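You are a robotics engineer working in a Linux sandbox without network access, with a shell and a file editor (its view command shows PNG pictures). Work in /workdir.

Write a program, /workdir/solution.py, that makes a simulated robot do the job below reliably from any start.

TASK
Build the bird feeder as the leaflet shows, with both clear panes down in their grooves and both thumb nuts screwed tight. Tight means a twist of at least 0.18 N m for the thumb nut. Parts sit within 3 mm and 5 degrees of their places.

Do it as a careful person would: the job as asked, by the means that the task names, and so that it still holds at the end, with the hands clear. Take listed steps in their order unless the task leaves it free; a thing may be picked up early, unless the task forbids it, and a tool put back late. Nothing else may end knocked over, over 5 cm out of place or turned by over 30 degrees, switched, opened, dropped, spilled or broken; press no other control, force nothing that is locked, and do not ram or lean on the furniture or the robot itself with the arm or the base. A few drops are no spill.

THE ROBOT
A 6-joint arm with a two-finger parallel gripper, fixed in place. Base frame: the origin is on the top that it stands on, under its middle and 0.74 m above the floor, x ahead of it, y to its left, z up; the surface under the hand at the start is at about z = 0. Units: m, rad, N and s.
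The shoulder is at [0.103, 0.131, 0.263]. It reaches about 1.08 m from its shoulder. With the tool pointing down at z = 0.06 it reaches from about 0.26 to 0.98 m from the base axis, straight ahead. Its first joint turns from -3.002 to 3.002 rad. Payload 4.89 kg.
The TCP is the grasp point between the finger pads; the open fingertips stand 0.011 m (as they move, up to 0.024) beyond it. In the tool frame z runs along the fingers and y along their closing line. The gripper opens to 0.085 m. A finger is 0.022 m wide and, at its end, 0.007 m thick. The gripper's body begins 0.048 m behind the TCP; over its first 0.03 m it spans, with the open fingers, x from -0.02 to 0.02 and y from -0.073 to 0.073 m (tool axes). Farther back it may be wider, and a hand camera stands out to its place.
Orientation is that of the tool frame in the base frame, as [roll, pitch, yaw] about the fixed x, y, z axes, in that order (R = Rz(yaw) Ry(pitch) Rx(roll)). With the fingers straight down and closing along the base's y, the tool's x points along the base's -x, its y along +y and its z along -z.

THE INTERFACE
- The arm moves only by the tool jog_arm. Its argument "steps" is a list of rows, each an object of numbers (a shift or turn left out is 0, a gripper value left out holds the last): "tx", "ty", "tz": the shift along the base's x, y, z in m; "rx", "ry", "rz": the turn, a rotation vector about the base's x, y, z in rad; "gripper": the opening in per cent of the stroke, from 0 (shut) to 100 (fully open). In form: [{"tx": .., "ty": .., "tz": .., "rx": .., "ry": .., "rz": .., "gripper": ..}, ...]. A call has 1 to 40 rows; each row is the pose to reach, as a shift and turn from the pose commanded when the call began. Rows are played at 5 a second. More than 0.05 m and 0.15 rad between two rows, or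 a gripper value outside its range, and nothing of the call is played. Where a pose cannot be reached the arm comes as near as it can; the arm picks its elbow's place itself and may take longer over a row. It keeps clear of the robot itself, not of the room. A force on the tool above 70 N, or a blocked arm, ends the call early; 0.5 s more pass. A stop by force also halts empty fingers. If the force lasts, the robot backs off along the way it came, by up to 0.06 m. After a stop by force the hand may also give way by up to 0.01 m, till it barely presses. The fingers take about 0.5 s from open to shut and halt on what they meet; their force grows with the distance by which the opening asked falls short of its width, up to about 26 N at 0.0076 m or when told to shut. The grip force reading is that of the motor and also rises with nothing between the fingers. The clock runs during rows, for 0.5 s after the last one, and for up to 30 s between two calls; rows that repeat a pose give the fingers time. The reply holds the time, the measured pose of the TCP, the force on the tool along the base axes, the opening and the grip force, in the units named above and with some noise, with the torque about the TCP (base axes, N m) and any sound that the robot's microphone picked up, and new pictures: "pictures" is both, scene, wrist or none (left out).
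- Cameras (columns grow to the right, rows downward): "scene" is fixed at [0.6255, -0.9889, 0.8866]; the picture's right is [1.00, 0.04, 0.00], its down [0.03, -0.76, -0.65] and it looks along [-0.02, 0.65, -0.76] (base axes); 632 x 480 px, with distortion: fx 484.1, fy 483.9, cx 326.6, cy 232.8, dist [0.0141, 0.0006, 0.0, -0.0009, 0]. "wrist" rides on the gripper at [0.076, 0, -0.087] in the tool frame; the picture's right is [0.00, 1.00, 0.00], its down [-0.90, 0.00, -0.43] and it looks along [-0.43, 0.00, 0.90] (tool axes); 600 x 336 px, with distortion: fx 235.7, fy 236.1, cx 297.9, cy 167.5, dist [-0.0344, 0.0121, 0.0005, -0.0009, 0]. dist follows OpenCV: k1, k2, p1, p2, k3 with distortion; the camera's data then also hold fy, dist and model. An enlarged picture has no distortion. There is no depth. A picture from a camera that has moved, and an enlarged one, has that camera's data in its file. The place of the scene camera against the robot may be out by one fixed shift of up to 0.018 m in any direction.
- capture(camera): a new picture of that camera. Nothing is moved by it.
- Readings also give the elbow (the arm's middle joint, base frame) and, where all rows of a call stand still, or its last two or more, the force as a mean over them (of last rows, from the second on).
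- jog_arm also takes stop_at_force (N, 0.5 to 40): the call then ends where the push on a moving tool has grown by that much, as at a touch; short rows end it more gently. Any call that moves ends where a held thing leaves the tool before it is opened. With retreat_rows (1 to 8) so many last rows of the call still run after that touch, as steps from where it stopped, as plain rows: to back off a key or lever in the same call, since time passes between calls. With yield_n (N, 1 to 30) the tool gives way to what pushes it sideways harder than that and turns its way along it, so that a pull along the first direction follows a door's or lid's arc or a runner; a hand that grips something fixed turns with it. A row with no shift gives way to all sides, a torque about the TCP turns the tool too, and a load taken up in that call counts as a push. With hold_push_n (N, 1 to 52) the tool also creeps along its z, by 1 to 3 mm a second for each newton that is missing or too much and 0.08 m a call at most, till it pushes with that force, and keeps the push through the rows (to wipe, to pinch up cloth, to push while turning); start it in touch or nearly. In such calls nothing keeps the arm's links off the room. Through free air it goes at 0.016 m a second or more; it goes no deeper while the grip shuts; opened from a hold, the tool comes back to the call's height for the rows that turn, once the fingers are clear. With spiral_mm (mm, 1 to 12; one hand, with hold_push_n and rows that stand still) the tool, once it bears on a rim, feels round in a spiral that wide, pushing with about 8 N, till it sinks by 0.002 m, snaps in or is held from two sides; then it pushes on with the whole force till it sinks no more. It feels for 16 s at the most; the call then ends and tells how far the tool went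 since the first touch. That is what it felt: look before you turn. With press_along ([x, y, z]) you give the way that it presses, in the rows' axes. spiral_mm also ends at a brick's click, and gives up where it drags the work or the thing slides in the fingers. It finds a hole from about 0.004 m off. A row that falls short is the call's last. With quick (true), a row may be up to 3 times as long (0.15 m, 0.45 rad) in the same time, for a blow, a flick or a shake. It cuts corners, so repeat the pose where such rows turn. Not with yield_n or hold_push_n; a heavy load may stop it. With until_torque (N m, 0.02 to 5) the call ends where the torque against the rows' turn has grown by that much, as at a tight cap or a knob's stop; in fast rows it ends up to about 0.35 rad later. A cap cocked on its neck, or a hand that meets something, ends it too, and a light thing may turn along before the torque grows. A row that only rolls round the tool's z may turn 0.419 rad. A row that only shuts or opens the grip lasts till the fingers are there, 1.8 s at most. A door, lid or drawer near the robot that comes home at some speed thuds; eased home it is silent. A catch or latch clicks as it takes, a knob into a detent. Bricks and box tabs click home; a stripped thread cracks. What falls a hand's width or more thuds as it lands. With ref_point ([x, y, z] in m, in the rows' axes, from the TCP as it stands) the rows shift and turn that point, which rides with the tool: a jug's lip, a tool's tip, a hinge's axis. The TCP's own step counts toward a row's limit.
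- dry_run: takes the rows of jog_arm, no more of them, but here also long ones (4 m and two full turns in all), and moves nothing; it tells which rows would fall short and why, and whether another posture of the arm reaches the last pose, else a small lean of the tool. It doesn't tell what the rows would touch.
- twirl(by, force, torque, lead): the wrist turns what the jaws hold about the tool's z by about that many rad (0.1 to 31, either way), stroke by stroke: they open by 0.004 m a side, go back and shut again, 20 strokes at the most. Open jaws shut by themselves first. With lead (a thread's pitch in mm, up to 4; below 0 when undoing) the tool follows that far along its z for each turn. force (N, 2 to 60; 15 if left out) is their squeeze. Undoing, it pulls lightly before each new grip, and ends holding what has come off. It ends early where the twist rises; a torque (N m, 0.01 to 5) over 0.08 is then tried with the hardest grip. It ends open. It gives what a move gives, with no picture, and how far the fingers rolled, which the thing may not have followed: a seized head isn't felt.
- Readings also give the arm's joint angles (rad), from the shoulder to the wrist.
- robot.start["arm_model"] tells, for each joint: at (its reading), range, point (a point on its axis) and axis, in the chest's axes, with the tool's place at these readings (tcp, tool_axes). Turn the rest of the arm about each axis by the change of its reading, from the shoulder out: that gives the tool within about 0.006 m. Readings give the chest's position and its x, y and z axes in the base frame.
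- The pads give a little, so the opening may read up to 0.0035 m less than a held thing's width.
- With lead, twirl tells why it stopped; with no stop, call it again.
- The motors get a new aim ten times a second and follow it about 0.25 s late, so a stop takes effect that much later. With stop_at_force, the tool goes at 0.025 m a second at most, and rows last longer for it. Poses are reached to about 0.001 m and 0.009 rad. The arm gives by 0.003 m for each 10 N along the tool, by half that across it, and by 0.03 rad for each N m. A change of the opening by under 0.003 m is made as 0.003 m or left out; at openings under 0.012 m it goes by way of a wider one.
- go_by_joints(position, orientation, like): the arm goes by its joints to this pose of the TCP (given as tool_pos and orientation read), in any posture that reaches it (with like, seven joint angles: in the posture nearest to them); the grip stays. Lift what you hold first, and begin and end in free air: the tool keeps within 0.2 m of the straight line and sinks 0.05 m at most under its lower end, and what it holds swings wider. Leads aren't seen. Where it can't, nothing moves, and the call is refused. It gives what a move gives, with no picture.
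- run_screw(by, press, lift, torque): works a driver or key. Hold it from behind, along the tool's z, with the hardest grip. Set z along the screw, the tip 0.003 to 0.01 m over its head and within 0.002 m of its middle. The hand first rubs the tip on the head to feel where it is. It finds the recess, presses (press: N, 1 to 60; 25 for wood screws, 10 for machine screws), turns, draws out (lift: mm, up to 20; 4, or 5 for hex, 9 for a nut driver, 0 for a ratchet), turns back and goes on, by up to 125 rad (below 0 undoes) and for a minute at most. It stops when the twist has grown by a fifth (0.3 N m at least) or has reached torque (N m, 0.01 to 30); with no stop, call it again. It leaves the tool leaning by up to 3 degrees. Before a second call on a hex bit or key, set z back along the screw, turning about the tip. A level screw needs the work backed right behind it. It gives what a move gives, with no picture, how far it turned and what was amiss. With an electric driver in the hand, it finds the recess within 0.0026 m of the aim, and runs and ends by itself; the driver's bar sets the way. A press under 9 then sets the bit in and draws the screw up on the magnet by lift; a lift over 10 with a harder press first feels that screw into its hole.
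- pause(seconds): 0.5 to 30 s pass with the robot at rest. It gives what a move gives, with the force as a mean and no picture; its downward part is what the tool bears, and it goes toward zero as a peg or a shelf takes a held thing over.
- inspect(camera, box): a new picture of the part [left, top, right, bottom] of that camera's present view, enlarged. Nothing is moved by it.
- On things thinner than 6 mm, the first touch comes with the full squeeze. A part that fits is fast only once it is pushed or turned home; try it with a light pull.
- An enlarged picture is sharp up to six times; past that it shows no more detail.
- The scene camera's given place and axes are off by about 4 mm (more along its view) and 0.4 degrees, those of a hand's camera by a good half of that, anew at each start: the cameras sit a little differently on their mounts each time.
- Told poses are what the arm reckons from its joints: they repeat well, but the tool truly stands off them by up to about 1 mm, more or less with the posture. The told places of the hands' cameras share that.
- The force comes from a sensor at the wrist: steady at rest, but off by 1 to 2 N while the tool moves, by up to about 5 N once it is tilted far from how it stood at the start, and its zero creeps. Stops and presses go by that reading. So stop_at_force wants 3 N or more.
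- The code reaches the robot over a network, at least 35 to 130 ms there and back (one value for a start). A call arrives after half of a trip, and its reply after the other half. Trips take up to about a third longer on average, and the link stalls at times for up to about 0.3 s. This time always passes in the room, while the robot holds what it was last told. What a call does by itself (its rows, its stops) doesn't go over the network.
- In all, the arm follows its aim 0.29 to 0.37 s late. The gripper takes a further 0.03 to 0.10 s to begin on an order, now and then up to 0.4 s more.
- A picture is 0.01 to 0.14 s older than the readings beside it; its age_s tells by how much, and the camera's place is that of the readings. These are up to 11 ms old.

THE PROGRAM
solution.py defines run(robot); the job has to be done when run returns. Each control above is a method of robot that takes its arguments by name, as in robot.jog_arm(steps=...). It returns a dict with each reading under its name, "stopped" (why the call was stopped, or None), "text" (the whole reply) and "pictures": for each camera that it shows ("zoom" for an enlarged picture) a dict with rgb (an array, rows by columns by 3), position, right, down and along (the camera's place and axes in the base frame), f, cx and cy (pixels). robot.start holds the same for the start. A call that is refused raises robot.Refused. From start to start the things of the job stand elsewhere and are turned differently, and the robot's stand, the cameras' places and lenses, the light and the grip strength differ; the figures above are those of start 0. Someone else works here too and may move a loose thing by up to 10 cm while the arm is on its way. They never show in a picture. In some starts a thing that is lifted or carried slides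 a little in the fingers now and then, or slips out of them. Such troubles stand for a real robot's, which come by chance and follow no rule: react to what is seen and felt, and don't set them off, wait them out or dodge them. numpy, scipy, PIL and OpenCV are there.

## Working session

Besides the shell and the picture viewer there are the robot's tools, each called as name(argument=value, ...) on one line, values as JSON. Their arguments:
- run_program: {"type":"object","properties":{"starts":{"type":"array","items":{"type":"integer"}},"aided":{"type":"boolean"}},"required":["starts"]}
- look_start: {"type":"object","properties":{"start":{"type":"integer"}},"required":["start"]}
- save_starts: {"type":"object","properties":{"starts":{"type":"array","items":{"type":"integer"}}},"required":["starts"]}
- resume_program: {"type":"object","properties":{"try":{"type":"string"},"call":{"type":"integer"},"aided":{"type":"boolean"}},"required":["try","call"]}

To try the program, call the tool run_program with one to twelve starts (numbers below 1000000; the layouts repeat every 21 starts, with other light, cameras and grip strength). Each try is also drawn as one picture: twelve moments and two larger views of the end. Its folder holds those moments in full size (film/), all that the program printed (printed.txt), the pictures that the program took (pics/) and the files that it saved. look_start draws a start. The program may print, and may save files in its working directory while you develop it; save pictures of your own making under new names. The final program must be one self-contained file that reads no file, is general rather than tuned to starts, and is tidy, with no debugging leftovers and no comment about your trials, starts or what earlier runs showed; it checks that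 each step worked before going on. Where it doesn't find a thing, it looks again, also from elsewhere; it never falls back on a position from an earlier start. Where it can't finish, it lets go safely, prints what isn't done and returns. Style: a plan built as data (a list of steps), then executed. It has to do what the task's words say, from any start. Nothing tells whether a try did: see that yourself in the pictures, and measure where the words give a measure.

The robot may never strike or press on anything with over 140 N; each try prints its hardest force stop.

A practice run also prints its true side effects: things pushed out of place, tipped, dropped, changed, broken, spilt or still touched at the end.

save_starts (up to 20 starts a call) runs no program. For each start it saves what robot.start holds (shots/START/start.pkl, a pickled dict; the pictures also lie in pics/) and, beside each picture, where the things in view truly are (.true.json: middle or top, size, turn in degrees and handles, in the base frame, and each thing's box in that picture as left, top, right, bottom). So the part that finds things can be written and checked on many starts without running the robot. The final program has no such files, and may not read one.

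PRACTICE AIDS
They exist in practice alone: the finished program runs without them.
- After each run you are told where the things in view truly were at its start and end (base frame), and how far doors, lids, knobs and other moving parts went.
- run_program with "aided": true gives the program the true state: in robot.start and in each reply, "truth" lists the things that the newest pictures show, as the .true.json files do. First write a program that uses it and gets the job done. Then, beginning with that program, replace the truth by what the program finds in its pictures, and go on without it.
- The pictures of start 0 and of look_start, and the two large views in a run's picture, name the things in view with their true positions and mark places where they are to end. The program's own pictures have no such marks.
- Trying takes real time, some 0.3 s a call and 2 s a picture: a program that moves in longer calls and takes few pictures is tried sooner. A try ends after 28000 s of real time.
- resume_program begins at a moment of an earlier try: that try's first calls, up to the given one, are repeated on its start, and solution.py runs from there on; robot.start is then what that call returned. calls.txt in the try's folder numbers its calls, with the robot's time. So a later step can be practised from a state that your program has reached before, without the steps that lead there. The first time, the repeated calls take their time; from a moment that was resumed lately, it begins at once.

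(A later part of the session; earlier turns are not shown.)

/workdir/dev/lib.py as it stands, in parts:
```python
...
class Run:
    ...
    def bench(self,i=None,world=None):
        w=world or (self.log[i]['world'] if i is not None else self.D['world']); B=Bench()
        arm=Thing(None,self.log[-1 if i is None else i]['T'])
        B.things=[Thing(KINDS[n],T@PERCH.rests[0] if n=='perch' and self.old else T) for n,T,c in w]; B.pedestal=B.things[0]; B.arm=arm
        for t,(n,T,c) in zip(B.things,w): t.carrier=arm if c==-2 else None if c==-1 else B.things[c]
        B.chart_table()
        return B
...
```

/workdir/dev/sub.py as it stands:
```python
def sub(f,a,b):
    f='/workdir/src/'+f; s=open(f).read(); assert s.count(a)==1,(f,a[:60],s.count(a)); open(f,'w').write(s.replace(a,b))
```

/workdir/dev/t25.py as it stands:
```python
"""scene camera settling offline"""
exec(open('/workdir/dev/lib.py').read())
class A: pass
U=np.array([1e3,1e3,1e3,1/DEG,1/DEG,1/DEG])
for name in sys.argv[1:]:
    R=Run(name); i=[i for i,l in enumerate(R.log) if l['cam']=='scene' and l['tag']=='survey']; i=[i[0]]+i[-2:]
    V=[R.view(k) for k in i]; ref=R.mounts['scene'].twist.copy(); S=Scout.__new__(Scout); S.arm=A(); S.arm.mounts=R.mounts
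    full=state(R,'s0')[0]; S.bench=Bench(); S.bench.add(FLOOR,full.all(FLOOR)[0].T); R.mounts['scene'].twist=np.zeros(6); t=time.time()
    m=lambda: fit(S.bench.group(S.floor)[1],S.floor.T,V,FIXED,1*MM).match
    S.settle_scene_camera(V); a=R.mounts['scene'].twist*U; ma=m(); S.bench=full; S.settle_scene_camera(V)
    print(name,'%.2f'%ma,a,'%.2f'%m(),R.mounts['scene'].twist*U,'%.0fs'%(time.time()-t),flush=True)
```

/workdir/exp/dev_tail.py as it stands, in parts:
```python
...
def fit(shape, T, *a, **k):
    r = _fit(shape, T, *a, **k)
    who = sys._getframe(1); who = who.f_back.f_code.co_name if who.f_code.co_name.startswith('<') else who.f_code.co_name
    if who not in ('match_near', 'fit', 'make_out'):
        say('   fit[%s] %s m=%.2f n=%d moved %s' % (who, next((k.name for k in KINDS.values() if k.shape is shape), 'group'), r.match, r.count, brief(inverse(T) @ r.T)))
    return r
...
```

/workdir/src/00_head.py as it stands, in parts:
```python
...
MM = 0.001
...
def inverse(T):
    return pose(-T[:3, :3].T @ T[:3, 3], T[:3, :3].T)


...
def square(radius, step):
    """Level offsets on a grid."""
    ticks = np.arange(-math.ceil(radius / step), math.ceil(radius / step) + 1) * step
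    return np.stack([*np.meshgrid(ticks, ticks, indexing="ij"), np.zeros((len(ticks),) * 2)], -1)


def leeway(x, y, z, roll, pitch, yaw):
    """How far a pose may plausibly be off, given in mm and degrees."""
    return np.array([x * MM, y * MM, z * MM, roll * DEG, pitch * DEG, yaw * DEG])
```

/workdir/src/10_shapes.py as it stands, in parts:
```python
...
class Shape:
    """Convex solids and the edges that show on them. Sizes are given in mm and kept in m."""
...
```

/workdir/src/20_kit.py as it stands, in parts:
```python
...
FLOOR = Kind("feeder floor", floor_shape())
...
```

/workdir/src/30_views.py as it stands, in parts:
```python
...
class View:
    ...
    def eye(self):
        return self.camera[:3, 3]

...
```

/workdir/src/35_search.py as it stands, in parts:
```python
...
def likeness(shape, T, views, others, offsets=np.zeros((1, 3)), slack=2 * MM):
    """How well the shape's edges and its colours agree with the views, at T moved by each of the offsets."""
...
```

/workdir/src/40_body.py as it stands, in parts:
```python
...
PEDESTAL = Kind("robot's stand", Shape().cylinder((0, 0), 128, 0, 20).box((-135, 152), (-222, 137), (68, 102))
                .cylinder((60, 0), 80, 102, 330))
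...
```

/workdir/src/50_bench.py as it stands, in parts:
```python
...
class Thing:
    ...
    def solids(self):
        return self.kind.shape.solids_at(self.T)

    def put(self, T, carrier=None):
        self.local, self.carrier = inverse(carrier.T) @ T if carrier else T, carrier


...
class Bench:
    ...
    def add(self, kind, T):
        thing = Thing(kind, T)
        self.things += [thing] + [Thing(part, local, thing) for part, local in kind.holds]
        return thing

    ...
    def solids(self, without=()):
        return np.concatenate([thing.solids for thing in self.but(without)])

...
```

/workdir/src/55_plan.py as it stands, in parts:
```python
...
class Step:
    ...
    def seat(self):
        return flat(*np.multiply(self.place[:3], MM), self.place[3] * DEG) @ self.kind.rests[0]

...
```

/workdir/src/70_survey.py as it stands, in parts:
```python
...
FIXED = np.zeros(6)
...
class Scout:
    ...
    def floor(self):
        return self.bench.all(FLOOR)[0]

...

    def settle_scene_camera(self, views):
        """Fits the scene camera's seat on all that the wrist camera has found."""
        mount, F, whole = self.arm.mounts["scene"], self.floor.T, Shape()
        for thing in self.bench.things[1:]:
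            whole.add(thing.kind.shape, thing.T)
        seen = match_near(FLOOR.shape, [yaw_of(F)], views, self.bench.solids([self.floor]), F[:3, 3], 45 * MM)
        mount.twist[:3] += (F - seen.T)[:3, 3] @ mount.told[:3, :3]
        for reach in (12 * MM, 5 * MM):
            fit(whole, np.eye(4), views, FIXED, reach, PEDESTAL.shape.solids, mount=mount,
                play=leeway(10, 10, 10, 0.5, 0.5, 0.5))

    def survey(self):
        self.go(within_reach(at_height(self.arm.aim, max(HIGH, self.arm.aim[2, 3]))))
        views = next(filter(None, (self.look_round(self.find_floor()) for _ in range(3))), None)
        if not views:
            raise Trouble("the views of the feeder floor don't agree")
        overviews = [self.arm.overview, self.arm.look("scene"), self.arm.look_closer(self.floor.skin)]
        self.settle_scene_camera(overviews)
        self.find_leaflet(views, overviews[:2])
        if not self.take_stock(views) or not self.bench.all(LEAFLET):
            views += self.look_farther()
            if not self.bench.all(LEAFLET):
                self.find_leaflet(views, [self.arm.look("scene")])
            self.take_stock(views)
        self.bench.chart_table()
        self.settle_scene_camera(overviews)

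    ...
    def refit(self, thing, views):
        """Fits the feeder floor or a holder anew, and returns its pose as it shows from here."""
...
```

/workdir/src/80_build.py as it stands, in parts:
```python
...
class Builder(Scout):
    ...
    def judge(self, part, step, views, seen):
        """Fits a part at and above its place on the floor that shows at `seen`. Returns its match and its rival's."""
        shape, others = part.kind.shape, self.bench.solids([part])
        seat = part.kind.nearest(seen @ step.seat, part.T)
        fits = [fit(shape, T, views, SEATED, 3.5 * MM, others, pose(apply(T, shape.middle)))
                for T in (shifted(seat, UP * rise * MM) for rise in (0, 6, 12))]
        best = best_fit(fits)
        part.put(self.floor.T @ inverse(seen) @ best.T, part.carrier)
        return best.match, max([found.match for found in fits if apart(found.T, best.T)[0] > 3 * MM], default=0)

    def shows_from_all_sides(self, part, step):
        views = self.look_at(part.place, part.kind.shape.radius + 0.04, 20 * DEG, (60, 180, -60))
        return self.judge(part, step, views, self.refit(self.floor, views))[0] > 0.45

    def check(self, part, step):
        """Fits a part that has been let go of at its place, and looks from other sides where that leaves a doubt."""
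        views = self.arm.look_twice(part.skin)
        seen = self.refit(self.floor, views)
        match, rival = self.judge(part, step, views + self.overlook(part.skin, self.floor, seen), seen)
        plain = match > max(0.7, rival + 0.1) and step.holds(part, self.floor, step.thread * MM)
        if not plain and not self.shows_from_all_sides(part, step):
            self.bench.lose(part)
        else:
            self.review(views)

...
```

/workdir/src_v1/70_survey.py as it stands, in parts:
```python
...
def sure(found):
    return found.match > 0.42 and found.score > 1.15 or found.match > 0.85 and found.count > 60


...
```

```bash
cd /workdir; python3 - <<'E'
exec(open('/workdir/dev/sub.py').read())
s=open('/workdir/src/70_survey.py').read()
a=s.index('    def settle_scene_camera(self, views):'); b=s.index('    def survey(self):')
s=s[:a]+'''    def settle_scene_camera(self, views, doubt=0.0):
        """Fits the scene camera's seat on all that the wrist camera has found, from several starts within the doubt."""
        mount, whole, seats = self.arm.mounts["scene"], Shape(), []
        for thing in self.bench.things[1:]:
            whole.add(thing.kind.shape, thing.T)
        for start in mount.twist + np.pad(square(doubt, 14 * MM).reshape(-1, 3), ((0, 0), (0, 3))):
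            mount.twist = start
            for reach in (12 * MM, 5 * MM):
                found = fit(whole, np.eye(4), views, FIXED, reach, PEDESTAL.shape.solids, mount=mount,
                            play=leeway(10, 10, 10, 0.5, 0.5, 0.5))
            seats.append((found.match, mount.twist))
        mount.twist = max(seats, key=lambda seat: seat[0])[1]

'''+s[b:]
s=s.replace('''        self.settle_scene_camera(overviews)
        self.find_leaflet''','''        self.settle_scene_camera(overviews, 14 * MM)
        self.find_leaflet''')
open('/workdir/src/70_survey.py','w').write(s)
sub('80_build.py','''        """Fits a part at and above its place on the floor that shows at `seen`. Returns its match and its rival's."""''','''        """Fits a part at and above its place on the floor that shows at `seen`. Returns that and its rival's match."""''')
sub('80_build.py','''        part.put(self.floor.T @ inverse(seen) @ best.T, part.carrier)
        return best.match, max(''','''        best.colour = likeness(shape, best.T, views, others)[1, 0]
        part.put(self.floor.T @ inverse(seen) @ best.T, part.carrier)
        return best, max(''')
sub('80_build.py','''        return self.judge(part, step, views, self.refit(self.floor, views))[0] > 0.45''','''        return sure(self.judge(part, step, views, self.refit(self.floor, views))[0])''')
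sub('80_build.py','''        match, rival = self.judge(''','''        best, rival = self.judge(''')
sub('80_build.py','''plain = match > max(''','''plain = best.match > max(''')
E
sed -i 's/S.settle_scene_camera(V); a=/S.settle_scene_camera(V,14*MM); a=/' dev/t25.py
sed -i 's/    seats.append((found.match, mount.twist))/    seats.append((found.match, mount.twist)); doubt and print("%.2f"%found.match,end=" ")/' src/70_survey.py
python3 dev/t25.py 025_start{59,47,43,45,49,51} > /tmp/a.txt & python3 dev/t25.py 025_start{53,55,56,57,58,61} > /tmp/b.txt; wait; cat /tmp/a.txt /tmp/b.txt; sed -i 's/; doubt and print("%.2f"%found.match,end=" ")//' src/70_survey.py
```

```text
0.40 0.40 0.26 0.81 0.40 0.39 0.62 0.34 0.29 025_start59 0.81 [  7.02 -12.69  -9.02   0.15  -0.07  -0.35] 0.81 [  6.56 -14.11  -9.77   0.07  -0.05  -0.35] 5s
0.50 0.43 0.46 0.57 0.81 0.41 0.58 0.43 0.35 025_start47 0.81 [-5.27 -2.47  0.31  0.04  0.18 -0.09] 0.81 [-6.16 -3.66 -0.16 -0.02  0.22 -0.07] 5s
0.42 0.52 0.40 0.63 0.83 0.42 0.60 0.46 0.39 025_start43 0.83 [ 0.43 -8.71 -4.49 -0.14  0.15 -0.02] 0.83 [ -0.46 -10.73  -5.13  -0.24   0.2    0.  ] 5s
0.56 0.82 0.40 0.50 0.63 0.46 0.45 0.37 0.36 025_start45 0.82 [-5.93 -7.17 -3.32 -0.36 -0.37 -0.14] 0.82 [-5.82 -8.91 -3.54 -0.45 -0.38 -0.11] 5s
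0.50 0.79 0.38 0.51 0.79 0.45 0.41 0.42 0.45 025_start49 0.79 [ -4.13  -1.46 -12.27  -0.02  -0.03   0.17] 0.79 [ -2.79  -2.85 -12.69  -0.09  -0.09   0.18] 5s
0.55 0.80 0.37 0.54 0.38 0.30 0.31 0.33 0.25 025_start51 0.80 [-8.85 -9.29 -3.53 -0.12 -0.39  0.03] 0.80 [-9.84 -8.92 -3.28 -0.11 -0.34  0.03] 5s
0.44 0.45 0.48 0.54 0.78 0.78 0.35 0.46 0.39 025_start53 0.78 [ 1.56  6.17 -8.04  0.16 -0.17 -0.09] 0.78 [ 1.45  4.04 -8.86  0.05 -0.17 -0.04] 5s
0.60 0.66 0.30 0.66 0.83 0.36 0.37 0.40 0.37 025_start55 0.83 [ 0.24 -5.54 -2.43 -0.01 -0.2  -0.29] 0.82 [ 3.11 -6.46 -1.32 -0.05 -0.32 -0.26] 6s
0.35 0.33 0.36 0.48 0.45 0.27 0.80 0.80 0.36 025_start56 0.80 [ 6.43 -7.04 -2.99  0.1   0.53 -0.06] 0.80 [ 5.34 -8.63 -4.6   0.02  0.58 -0.05] 6s
0.41 0.81 0.42 0.47 0.64 0.38 0.43 0.37 0.40 025_start57 0.81 [-9.84  6.73 -7.09  0.29  0.21 -0.68] 0.81 [-10.64   5.91  -7.08   0.25   0.25  -0.66] 6s
0.43 0.57 0.40 0.48 0.76 0.41 0.41 0.37 0.41 025_start58 0.77 [ -2.53  -0.84 -14.29  -0.14  -0.12   0.03] 0.76 [ -5.05  -0.61 -16.01  -0.13   0.    -0.01] 6s
0.34 0.36 0.22 0.81 0.34 0.29 0.45 0.30 0.29 025_start61 0.81 [-3.61 -7.33  0.41  0.62  0.23 -0.33] 0.81 [-4.77 -9.98  0.36  0.51  0.27 -0.36] 5s
```

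```bash
cd /workdir; python3 - <<'E'
s=open('/workdir/src/70_survey.py').read()
a=s.index('    def settle_scene_camera(self'); b=s.index('    def survey(self):')
s=s[:a]+'''    def settle_scene_camera(self, views):
        """Fits the scene camera's seat on all that the wrist camera has found, from the likeliest few starts."""
        mount, whole, seats = self.arm.mounts["scene"], Shape(), []
        for thing in self.bench.things[1:]:
            whole.add(thing.kind.shape, thing.T)
        mount.twist, shifts = np.zeros(6), square(30 * MM, 3 * MM)
        edges = likeness(FLOOR.shape, self.floor.T, views, self.bench.solids([self.floor]),
                         -shifts.reshape(-1, 3) @ mount.told[:3, :3].T)[0].reshape(shifts.shape[:2])
        peaks = edges == ndimage.maximum_filter(edges, 3)
        for shift in shifts[peaks][np.argsort(-edges[peaks])[:5]]:
            mount.twist = np.concatenate([shift, np.zeros(3)])
            for reach in (10 * MM, 5 * MM):
                found = fit(whole, np.eye(4), views, FIXED, reach, PEDESTAL.shape.solids, mount=mount,
                            play=leeway(10, 10, 10, 0.5, 0.5, 0.5))
            seats.append((found.match, mount.twist))
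        mount.twist = max(seats, key=lambda seat: seat[0])[1]

'''+s[b:]
s=s.replace("self.settle_scene_camera(overviews, 14 * MM)","self.settle_scene_camera(overviews)")
open('/workdir/src/70_survey.py','w').write(s)
E
sed -i 's/S.settle_scene_camera(V,14\*MM); a=/S.settle_scene_camera(V); a=/' dev/t25.py
sed -i 's/    seats.append((found.match, mount.twist))/    seats.append((found.match, mount.twist)); print("%.2f"%found.match,end=" ")/' src/70_survey.py
python3 dev/t25.py 025_start{59,47,43,45,49,51} 021_start{21,23,24,25,27,29} > /tmp/a.txt & python3 dev/t25.py 025_start{53,55,56,57,58,61} 021_start{30,31,33,34,38,39} > /tmp/b.txt; wait; cat /tmp/a.txt /tmp/b.txt | sed -E 's/\[[^]]*\]//' | cut -c1-150; sed -i 's/; print("%.2f"%found.match,end=" ")//' src/70_survey.py
```

```text
0.81 0.42 0.39 0.38 0.32 0.77 0.35 0.26 0.34 0.24 025_start59 0.81  0.81 [  6.59 -14.1   -9.75   0.08  -0.05  -0.35] 9s
0.81 0.42 0.37 0.39 0.38 0.80 0.31 0.30 0.30 0.28 025_start47 0.81  0.81 [-6.12 -3.7  -0.17 -0.02  0.22 -0.07] 8s
0.83 0.42 0.41 0.42 0.44 0.80 0.34 0.31 0.36 0.29 025_start43 0.83  0.83 [ -0.47 -10.7   -5.13  -0.24   0.2    0.  ] 8s
0.82 0.48 0.44 0.46 0.43 0.78 0.39 0.42 0.35 0.32 025_start45 0.82  0.82 [-5.82 -8.9  -3.54 -0.45 -0.38 -0.11] 9s
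0.79 0.49 0.45 0.40 0.41 0.78 0.35 0.34 0.30 0.31 025_start49 0.79  0.79 [ -2.82  -2.77 -12.71  -0.09  -0.09   0.19] 10s
0.80 0.40 0.34 0.33 0.28 0.76 0.22 0.27 0.25 0.20 025_start51 0.80  0.80 [-9.84 -8.92 -3.25 -0.11 -0.34  0.03] 9s
0.83 0.49 0.44 0.41 0.38 0.82 0.35 0.36 0.30 0.33 021_start21 0.83  0.83 [ 1.67 -9.59  0.86  0.17  0.05  0.22] 9s
0.81 0.46 0.44 0.41 0.48 0.82 0.37 0.34 0.29 0.32 021_start23 0.81  0.80 [ -0.48  -0.64 -23.45   0.     0.26   0.05] 8s
0.82 0.48 0.44 0.37 0.42 0.81 0.34 0.33 0.31 0.39 021_start24 0.82  0.82 [ 6.64 -9.83 -1.8  -0.14  0.25 -0.02] 9s
0.81 0.49 0.48 0.45 0.44 0.79 0.39 0.35 0.41 0.46 021_start25 0.81  0.81 [  0.02   0.03 -11.53  -0.    -0.05   0.14] 9s
0.83 0.43 0.37 0.40 0.34 0.81 0.34 0.29 0.36 0.26 021_start27 0.83  0.83 [ 0.1  -7.23 -8.28  0.16 -0.18  0.01] 9s
0.81 0.46 0.45 0.39 0.39 0.78 0.30 0.37 0.28 0.30 021_start29 0.81  0.81 [  4.52   1.33 -13.67   0.18  -0.16  -0.26] 9s
0.78 0.38 0.30 0.32 0.33 0.75 0.27 0.23 0.25 0.29 025_start53 0.78  0.77 [ 1.46  4.01 -8.88  0.05 -0.17 -0.04] 8s
0.83 0.37 0.38 0.35 0.31 0.82 0.30 0.33 0.30 0.26 025_start55 0.83  0.82 [ 3.17 -6.43 -1.32 -0.05 -0.32 -0.26] 8s
0.81 0.36 0.34 0.31 0.35 0.79 0.33 0.32 0.27 0.28 025_start56 0.80  0.80 [ 5.37 -8.64 -4.59  0.02  0.58 -0.04] 8s
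0.81 0.45 0.48 0.39 0.42 0.76 0.34 0.32 0.26 0.32 025_start57 0.81  0.81 [-10.62   5.83  -7.11   0.25   0.25  -0.66] 8s
0.77 0.41 0.39 0.39 0.42 0.77 0.37 0.31 0.28 0.33 025_start58 0.77  0.76 [ -5.04  -0.62 -16.02  -0.13   0.    -0.01] 9s
0.81 0.37 0.31 0.28 0.28 0.79 0.31 0.24 0.23 0.20 025_start61 0.81  0.81 [ -4.76 -10.     0.37   0.51   0.27  -0.36] 9s
0.85 0.38 0.38 0.35 0.40 0.80 0.31 0.29 0.28 0.35 021_start30 0.85  0.85 [ 4.53 -6.85 -2.39 -0.05 -0.11  0.09] 9s
0.82 0.49 0.42 0.44 0.39 0.80 0.36 0.32 0.38 0.28 021_start31 0.82  0.81 [ -3.57 -11.01   2.2   -0.18  -0.19   0.51] 9s
0.84 0.40 0.39 0.43 0.42 0.80 0.32 0.35 0.33 0.32 021_start33 0.84  0.84 [ 4.46 -4.01 -8.78  0.02 -0.3   0.11] 10s
0.85 0.35 0.40 0.39 0.29 0.81 0.28 0.34 0.33 0.23 021_start34 0.85  0.84 [ 9.93 -3.39 -2.54 -0.13  0.14 -0.16] 9s
0.83 0.40 0.41 0.42 0.39 0.82 0.35 0.32 0.24 0.27 021_start38 0.83  0.83 [-7.83 -9.9   2.04 -0.06  0.    0.27] 10s
0.80 0.43 0.39 0.36 0.36 0.78 0.32 0.27 0.29 0.30 021_start39 0.80  0.80 [ -7.74  -5.64 -12.27   0.12  -0.22  -0.11] 10s
```

```bash
cd /workdir; ls; wc -l src/*.py; cat dev/mk.py
```

```text
dev
exp
pics
runs
shots
solution.py
src
src_019
src_v1
start0
   127 src/00_head.py
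   185 src/10_shapes.py
   158 src/20_kit.py
   235 src/30_views.py
   171 src/35_search.py
    93 src/40_body.py
    93 src/45_arm.py
   155 src/50_bench.py
    51 src/55_plan.py
    70 src/60_routes.py
   165 src/65_grips.py
    57 src/67_shifts.py
   308 src/70_survey.py
   384 src/80_build.py
  2252 total
"""mk.py [upto=N] [resume=RUN:s5|c123] [drops=step:share,...] [exp=file] [final=1] -> builds solution.py"""
import sys, glob, pickle, base64, re
o=dict(a.split('=') for a in sys.argv[1:]); res=''
src=''.join(open(f).read() for f in sorted(glob.glob('/workdir/src/*.py')))
if 'final' in o: open('/workdir/solution.py','w').write(src); sys.exit()
if 'resume' in o:
    d,i=o['resume'].split(':'); st=pickle.load(open('/workdir/runs/'+d+'/log.pkl','rb'))['states'][i]
    res=base64.b64encode(pickle.dumps(st)).decode(); print('resume at call',st['call'])
names='survey look_round take_stock settle_scene_camera do advance choose sight find_part find_holder make_out pick measure insert let_go free_hand twirl tighten check audit review drag stand_up shows_from_all_sides'.split()
tr=[n for n in names if re.search(r'def %s\(self'%n,src)]
open('/workdir/solution.py','w').write(src+f"\nUPTO={o.get('upto',99)}\nRESUME={res!r}\nTRACED={tr}\nDROPS={{{o.get('drops','')}}}\n"+open('/workdir/exp/dev_tail.py').read()+(open(o['exp']).read() if 'exp' in o else ''))
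```

```bash
cd /workdir; cat src/80_build.py
```

```text
# ---------------------------------------------------------------- building

IN_HAND = leeway(1.2, 0.5, 2, 0.5, 2, 0.5)
SEATED = leeway(2, 2, 2, 2, 2, 2)


def best_fit(fits, doubt=0.3):
    """The best of the fits. The first one is the likeliest, and those turned away from it are doubted."""
    return max(fits, key=lambda found: found.match + 0.06 * (found is fits[0])
               - doubt * min(apart(found.T, fits[0].T)[1] / (25 * DEG), 1))


class Builder(Scout):
    """Takes the parts and puts them in their places."""

    def __init__(self, robot):
        super().__init__(robot)
        self.parts = {}         # step: the part that has been chosen for it
        self.done = set()       # the steps whose parts are in their places
        self.tight = set()      # the nuts that have been screwed tight

    # Taking a part

    def clear_of(self, part, T, grip, way, margin):
        """The tool at T drawn back along the way until the fingertips are above the part and what stands with it."""
        near = self.bench.group(part.carrier)[0] if part.carrier and part.carrier.kind.holds else [part]
        rise = max(thing.skin[:, 2].max() for thing in near) + margin - apply(T, fingertips(grip.width))[:, 2].min()
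        return shifted(T, way * min(rise / way[2], 0.1))

    def over(self, part, transfer):
        return self.clear_of(part, transfer.take(part), transfer.grip, transfer.pick.way, 15 * MM)

    def lift(self, part, transfer):
        """The way from the grip to where the part can go straight up."""
        take = transfer.take(part)
        if transfer.pick.way is UP:
            return [take]
        return [shifted(T, UP * 3 * MM) for T in (take, self.over(part, transfer))]

    def choose(self, part, step):
        """The easiest transfer of a part to its place or else to where it is better to take, and the way to it."""
        for berth in chain([Berth(self.floor, step.settings, step.travel)], stages(self.bench, part)):
            for transfer in islice(transfers(self.bench, part, berth), 6):
                path, lift = self.route(self.over(part, transfer), transfer.pick.opening), self.lift(part, transfer)
                carry = path and next(routes(self.bench, lift[-1], transfer.hover, transfer.grip.width, part,
                                             inverse(transfer.grip.tool)), None)
                if carry and self.arm.reaches([*thinned(path, 14), *lift, *thinned(carry, 23),
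                                               shifted(transfer.hover, -UP * (berth.travel + HOVER))]):
                    return transfer, path
        return None

    def approach(self, part, path, opening):
        """Brings the hand over a part and returns whether all is still where it was."""
        before = part.T
        self.travel(path[-1], opening, path)
        gone = self.sight(part)
        if gone:
            self.find_again(gone)
        return not gone and apart(before, part.T)[0] < 5 * MM

    def pick(self, part, transfer):
        arm, grip, lift = self.arm, transfer.grip, self.lift(part, transfer)
        take, over = transfer.take(part), self.over(part, transfer)
        self.go(over)
        arm.move(take, step=4 * MM, stop_at_force=6)
        trouble = apart(arm.T, take)[0] > 2.5 * MM and f"the fingers met something on their way to the {part.kind.name}"
        if not trouble:
            arm.grip(0.0)
            if not -min(4.5 * MM, grip.width / 2) < arm.gap - grip.width < 2.5 * MM:
                trouble = f"the fingers shut to {arm.gap / MM:.0f} mm instead of on the {part.kind.name}"
                arm.grip(transfer.pick.opening)
        if trouble:
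            self.go(over, step=10 * MM)
            self.bench.lose(part)
            raise Trouble(trouble)
        local = inverse(arm.T) @ part.T @ transfer.turn
        aside = apply(local, np.multiply(grip.pinch.point, MM))[1]
        part.put(arm.T @ shifted(local, (0, -aside, 0)), arm)
        self.hold = arm.gap
        if len(lift) > 1:
            self.go(*lift, step=8 * MM)

    def drag(self, part):
        """Slides a part with the fingertips to where it may be easier to take. Returns whether there was a way."""
        arm = self.arm
        for H, shift in islice(drags(self.bench, part), 8):
            path = self.route(shifted(H, -H[:3, 2] * 0.07))
            if path and arm.reaches([*thinned(path, 30), H, shifted(H, shift)]):
                if self.approach(part, path, 0.0):
                    self.go(shifted(H, UP * 8 * MM), step=10 * MM)
                    if not self.touch(shifted(H, -UP * 22 * MM), step=1.5 * MM, stop_at_force=4):
                        self.go(shifted(arm.aim, -UP * 3.5 * MM))
                        self.touch(shifted(arm.aim, shift), step=4 * MM, stop_at_force=15)
                    part.put(shifted(part.T, (arm.T - H)[:3, 3] * [1, 1, 0]))
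                    self.go(shifted(arm.aim, UP * 0.05), step=12 * MM)
                return True
        return False

    def stand_up(self, part):
        """Tips a gable that lies flat up onto its foot. Returns whether there was a way."""
        arm, before = self.arm, part.T
        for (over, *arc, away), upright in islice(tilts(self.bench, part), 6):
            path = self.route(over, STROKE)
            if path and arm.reaches([*thinned(path, 18), *arc, away]):
                if self.approach(part, path, STROKE):
                    take, *arc, away, upright = (part.T @ inverse(before) @ T for T in (*arc, away, upright))
                    self.bench.lose(part)
                    arm.move(take, step=4 * MM, stop_at_force=6)
                    arm.grip(0.0)
                    if abs(arm.gap - SKEW) < 8 * MM and arm.move(*arc, stop_at_force=15):
                        self.bench.regain(part, upright)
                    arm.grip(STROKE)
                    self.go(shifted(arm.aim, (away - arc[-1])[:3, 3] if part in self.bench.things else UP * 0.05),
                            step=8 * MM)
                return True
        return False

    # Setting it down

    def measure(self, transfer, touched=False):
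        """Fits the berth and the held part in the same views, and returns the tool pose that seats the part."""
        part, arm, berth, shape = self.held, self.arm, transfer.berth, self.held.kind.shape
        target = apply(berth.T @ transfer.seat, shape.skin)
        target[:, 2] = target[:, 2].min() + berth.travel
        points = np.vstack([target, part.skin])
        views = arm.look_twice(points)
        seen = self.refit(berth.carrier, views) if berth.carrier else np.eye(4)
        views += self.overlook(points, berth.carrier, seen) if berth.carrier else []
        pinch = pose(apply(part.T, np.multiply(transfer.grip.pinch.point, MM)), arm.T[:3, :3])
        others, local, fits = self.bench.solids([part]), inverse(pinch) @ part.T, []
        bite = tip_of(arm.gap) - apply(part.local, shape.skin)[:, 2].min()
        for pitches, enough in (((0,), 0.85 + touched), ((4, -4, 9, -9), 0.75), ((15, -15, 22, -22, 30, -30), 0.7),
                                ((38, -38, 46, -46, 54, -54, 62, -62, 70, -70), 0)):
            for pitch, slide in product(pitches, (0, -5 * MM, *np.arange(5 * MM, min(bite + 2 * MM, HOVER), 5 * MM))):
                T = shifted(pinch @ pose(turn=rot((0, pitch * DEG, 0))) @ local, -UP * slide)
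                fits.append(fit(shape, T, views, IN_HAND, 3.5 * MM, others, pinch))
            best = best_fit(fits, 0.22 if touched else 0.32)
            if best.match > enough:
                break
        part.put(best.T, arm)
        goal = part.kind.nearest(seen @ transfer.seat, part.T) @ inverse(part.local)
        if best.match < 0.3 or self.bench.hand_room(goal, arm.gap, (part,)) < -1 * MM:
            raise Trouble(f"the {part.kind.name} sits askew in the fingers")
        return goal

    def lower(self, goal, travel, push):
        """Lowers the part toward its seat until it bears, slowest where it enters. Returns how far it is short."""
        arm, entry = self.arm, goal[2, 3] + travel
        path, bottom = [arm.aim], goal[2, 3] - (1.5 * MM if travel else 5 * MM)
        for height, step in ((entry + 4 * MM, 4), (entry - 5 * MM, 1.3), (goal[2, 3] + 5 * MM, 5), (bottom, 1.1)):
            if bottom <= height < path[-1][2, 3]:
                path += straight(path[-1], at_height(goal, height), step * MM)
        if not self.touch(*path, stop_at_force=push) and arm.T[2, 3] > goal[2, 3] + 2 * MM:
            # The hand gives way after a stop, so it feels its way down once more.
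            self.touch(at_height(goal, max(arm.T[2, 3] - 6 * MM, bottom)), step=0.6 * MM, stop_at_force=push)
        return arm.T[2, 3] - goal[2, 3]

    def dips_in(self, goal, travel):
        """Dips a long part into its guides and tells whether it is free; one end that catches would tip it over."""
        arm, entry = self.arm, goal[2, 3] + travel
        force, torque = arm.force, arm.torque
        free = self.touch(*straight(arm.aim, at_height(goal, entry + 3 * MM), 3 * MM),
                          *straight(at_height(goal, entry + 3 * MM), at_height(goal, entry - 4.5 * MM), 1 * MM),
                          stop_at_force=5)
        return free and arm.force[2] - force[2] < 2.5 and abs((arm.torque - torque) @ arm.T[:3, 1]) < 0.1

    def feel(self, entering):
        """Works a part loose that bears: round in a spiral at the entry, and with a wriggle farther down."""
        arm, about = self.arm, pose(self.held.place)
        if entering:
            arm.press(12, [arm.aim] * 2, spiral_mm=3)
        else:
            arm.press(10, [about @ flat(yaw=k * DEG) @ inverse(about) @ arm.aim
                           for k in (0, 0.7, 1.4, 2, 1.4, 0.7, 0, -0.7, -1.4, -2, -1.4, -0.7, 0, 0)])
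        self.mind_grip()

    def insert(self, transfer):
        """Lowers the held part into its berth, going by sight and then by feel."""
        arm, part, travel, aside = self.arm, self.held, transfer.berth.travel, np.zeros(3)
        long = travel and np.ptp(apply(transfer.seat, part.kind.shape.skin)[:, :2], axis=0).max() > 0.12
        for attempt in range(6):
            goal = shifted(self.measure(transfer), aside)
            self.touch(shifted(goal, UP * (travel + 10 * MM)), step=5 * MM, stop_at_force=8)
            for push in (6, 10, 14):
                wary = long and attempt < 3 and push == 6
                if (not wary or self.dips_in(goal, travel)) and self.lower(goal, travel, push) < (2 if travel else 8) * MM:
                    return
                before, goal = part.skin, self.measure(transfer, touched=True)
                short, rise = arm.T[2, 3] - goal[2, 3], (part.skin - before)[:, 2]
                if long and np.ptp(rise) > 4 * MM:
                    aside = 0.5 * aside + unit((part.place - before[rise.argmax()]) * [1, 1, 0]) * MM
                    break
                if short < 2 * MM:
                    return
                if short > travel + (-8 if wary else 5) * MM:
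                    break
                self.feel(short > travel - 4 * MM)
                if arm.T[2, 3] - goal[2, 3] < 2 * MM:
                    return
                goal = at_height(arm.aim, goal[2, 3])
            self.go(at_height(arm.aim, max(goal[2, 3] + travel, arm.aim[2, 3]) + HOVER), step=10 * MM)
        raise Trouble(f"the {part.kind.name} doesn't go into its place")

    def let_go(self, part, transfer):
        arm, holder = self.arm, transfer.berth.carrier
        part.put(part.T, holder if holder and holder.kind.holds else None)
        arm.grip(transfer.put.opening)
        self.go(self.clear_of(part, arm.aim, transfer.grip, UP, 20 * MM), step=12 * MM)

    def free_hand(self):
        """Sets down what the hand holds, at a free place if it can get to one."""
        part, arm = self.held, self.arm
        grip = Grip(inverse(part.local), Pinch(apply(inverse(part.local), UP * 0.01) / MM, self.hold / MM, 2))
        for berth in stages(self.bench, part):
            seats = np.concatenate([seat @ turns_of(part.kind, seat) for seat in berth.seats])
            put = stance(self.bench, part.kind, grip, berth.T @ seats, (part,))
            transfer = put and Transfer(grip, np.eye(4), put, berth, seats[put.index], put)
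            path = put and self.route(transfer.hover)
            if path:
                self.travel(transfer.hover, path=path)
                self.lower(shifted(transfer.hover, -UP * (berth.travel + HOVER)), berth.travel, 6)
                break
        else:
            self.touch(at_height(arm.aim, 0.0), step=5 * MM, stop_at_force=6)
        self.bench.lose(part)
        arm.grip(arm.gap + 12 * MM)

    # Nuts

    def twirl(self, part):
        """Runs the nut between the fingers down until it is tight."""
        arm = self.arm
        part.put(part.T)
        for _ in range(5):
            arm.note(arm.call("twirl", by=25.0, force=30, torque=TWIST, lead=PITCH))
            if arm.stopped:
                if "torque" in arm.stopped:
                    self.tight.add(part)
                break

    def tighten(self, part):
        """Takes a nut that stands on its rod from straight above, and screws it down."""
        arm, grip = self.arm, min(grips(NUT), key=lambda grip: grip.cost + grip.tool[2, 2])
        frames = pose(part.place - NUT.shape.middle) @ NUT.likes
        best = stance(self.bench, NUT, grip, frames, (part,))
        if not best:
            raise Trouble("the hand can't stand over the thumb nut")
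        take = frames[best.index] @ grip.tool
        self.travel(shifted(take, UP * 30 * MM), best.opening)
        arm.move(take, step=4 * MM, stop_at_force=6)
        self.twirl(part)
        self.go(shifted(arm.aim, UP * 35 * MM), step=12 * MM)

    # Checking

    def judge(self, part, step, views, seen):
        """Fits a part at and above its place on the floor that shows at `seen`. Returns that and its rival's match."""
        shape, others = part.kind.shape, self.bench.solids([part])
        seat = part.kind.nearest(seen @ step.seat, part.T)
        fits = [fit(shape, T, views, SEATED, 3.5 * MM, others, pose(apply(T, shape.middle)))
                for T in (shifted(seat, UP * rise * MM) for rise in (0, 6, 12))]
        best = best_fit(fits)
        best.colour = likeness(shape, best.T, views, others)[1, 0]
        part.put(self.floor.T @ inverse(seen) @ best.T, part.carrier)
        return best, max([found.match for found in fits if apart(found.T, best.T)[0] > 3 * MM], default=0)

    def shows_from_all_sides(self, part, step):
        views = self.look_at(part.place, part.kind.shape.radius + 0.04, 20 * DEG, (60, 180, -60))
        return sure(self.judge(part, step, views, self.refit(self.floor, views))[0])

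    def check(self, part, step):
        """Fits a part that has been let go of at its place, and looks from other sides where that leaves a doubt."""
        views = self.arm.look_twice(part.skin)
        seen = self.refit(self.floor, views)
        best, rival = self.judge(part, step, views + self.overlook(part.skin, self.floor, seen), seen)
        plain = best.match > max(0.7, rival + 0.1) and step.holds(part, self.floor, step.thread * MM)
        if not plain and not self.shows_from_all_sides(part, step):
            self.bench.lose(part)
        else:
            self.review(views)

    def review(self, views):
        """Takes back the steps whose parts no longer show in their places."""
        parts = {step: self.parts[step] for step in PLAN if step in self.done}
        fits = [fit(part.kind.shape, part.T, views, SEATED / 2, 3 * MM, self.bench.solids([part]), pose(part.place))
                for part in parts.values()]
        for (step, part), found in zip(parts.items(), fits):
            if found.count > 60 and found.match < 0.5:
                if not (self.shows_from_all_sides(part, step) and step.holds(part, self.floor)):
                    self.done.remove(step)
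                    self.bench.lose(part)

    def audit(self):
        """Looks the feeder over from two sides."""
        views = self.look_at(self.floor.place, 0.16, sides=(70, -110))
        self.refit(self.floor, views)
        self.review(views)

    # The steps

    def bring(self, part, step, transfer, path):
        """Takes a part and puts it in its place, or down where it is better to take."""
        if self.approach(part, path, transfer.pick.opening):
            self.pick(part, transfer)
            self.travel(transfer.hover)
            self.insert(transfer)
            arrived = transfer.berth.carrier is self.floor
            if arrived and step.thread and tilt_of(self.arm.T) > 177 * DEG:
                self.twirl(part)
            self.let_go(part, transfer)
            if arrived:
                self.check(part, step)

    def advance(self, step, part):
        """Does the next thing that a part needs on its way to its place."""
        if self.held:
            self.free_hand()
        elif part not in self.bench.things:
            self.find_part(part)
            self.audit()
        elif step.thread and step.holds(part, self.floor, step.thread * MM):
            self.tighten(part)
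            self.check(part, step)
        elif choice := self.choose(part, step):
            self.bring(part, step, *choice)
        elif part.carrier or not (part.kind is GABLE and self.stand_up(part) or self.drag(part)):
            self.bench.lose(part)
            raise Trouble(f"no grip reaches the {part.kind.name}")

    def fetch(self, kind):
        """The nearest part of a kind that no step has yet."""
        if all(part in self.parts.values() for part in self.bench.all(kind)):
            self.take_stock(self.look_at(self.floor.place, 0.3) + self.look_farther())
        free = [part for part in self.bench.all(kind) + self.bench.lost if part.kind is kind
                and part not in self.parts.values()]
        return min(free, key=lambda part: math.dist(part.place, self.floor.place), default=Thing(kind, self.floor.T))

    def do(self, step):
        """Takes a step one move farther, and marks it as done when its part is in place."""
        part = self.parts[step] = self.parts.get(step) or self.fetch(step.kind)
        if not self.seated(step, part):
            self.advance(step, part)
        if self.seated(step, part):
            part.put(part.kind.nearest(self.floor.T @ step.seat, part.T), self.floor)
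            self.done.add(step)
            if len(self.done) == len(PLAN):
                self.audit()

    def seated(self, step, part):
        return (part in self.bench.things and not part.carrier and step.holds(part, self.floor)
                and (part in self.tight or not step.thread))

    def build(self):
        """Works on the first step that isn't done until none is left, or one has used up its tries."""
        self.survey()
        tries = dict.fromkeys(PLAN, 30)
        while step := next((step for step in PLAN if step not in self.done), None):
            if tries[step] <= 0:
                raise Trouble(f"the {step.kind.name} can't be put in its place")
            tries[step] -= 1
            try:
                self.do(step)
            except Trouble as trouble:
                print(f"Trouble with the {step.kind.name}: {trouble}")
                tries[step] -= 1

    def withdraw(self):
        """Leaves the hand empty and well above everything."""
        if self.held:
            self.free_hand()
        self.go(within_reach(at_height(self.arm.aim, max(HIGH, self.arm.aim[2, 3]))), step=20 * MM)


def run(robot):
    builder = Builder(robot)
    for job in (builder.build, builder.withdraw):
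        try:
            job()
        except Trouble as trouble:
            print("Stopped:", trouble)
    left = [step.kind.name for step in PLAN if step not in builder.done]
    print("Not done: " + ", ".join(left) if left else "The bird feeder is built.")
```

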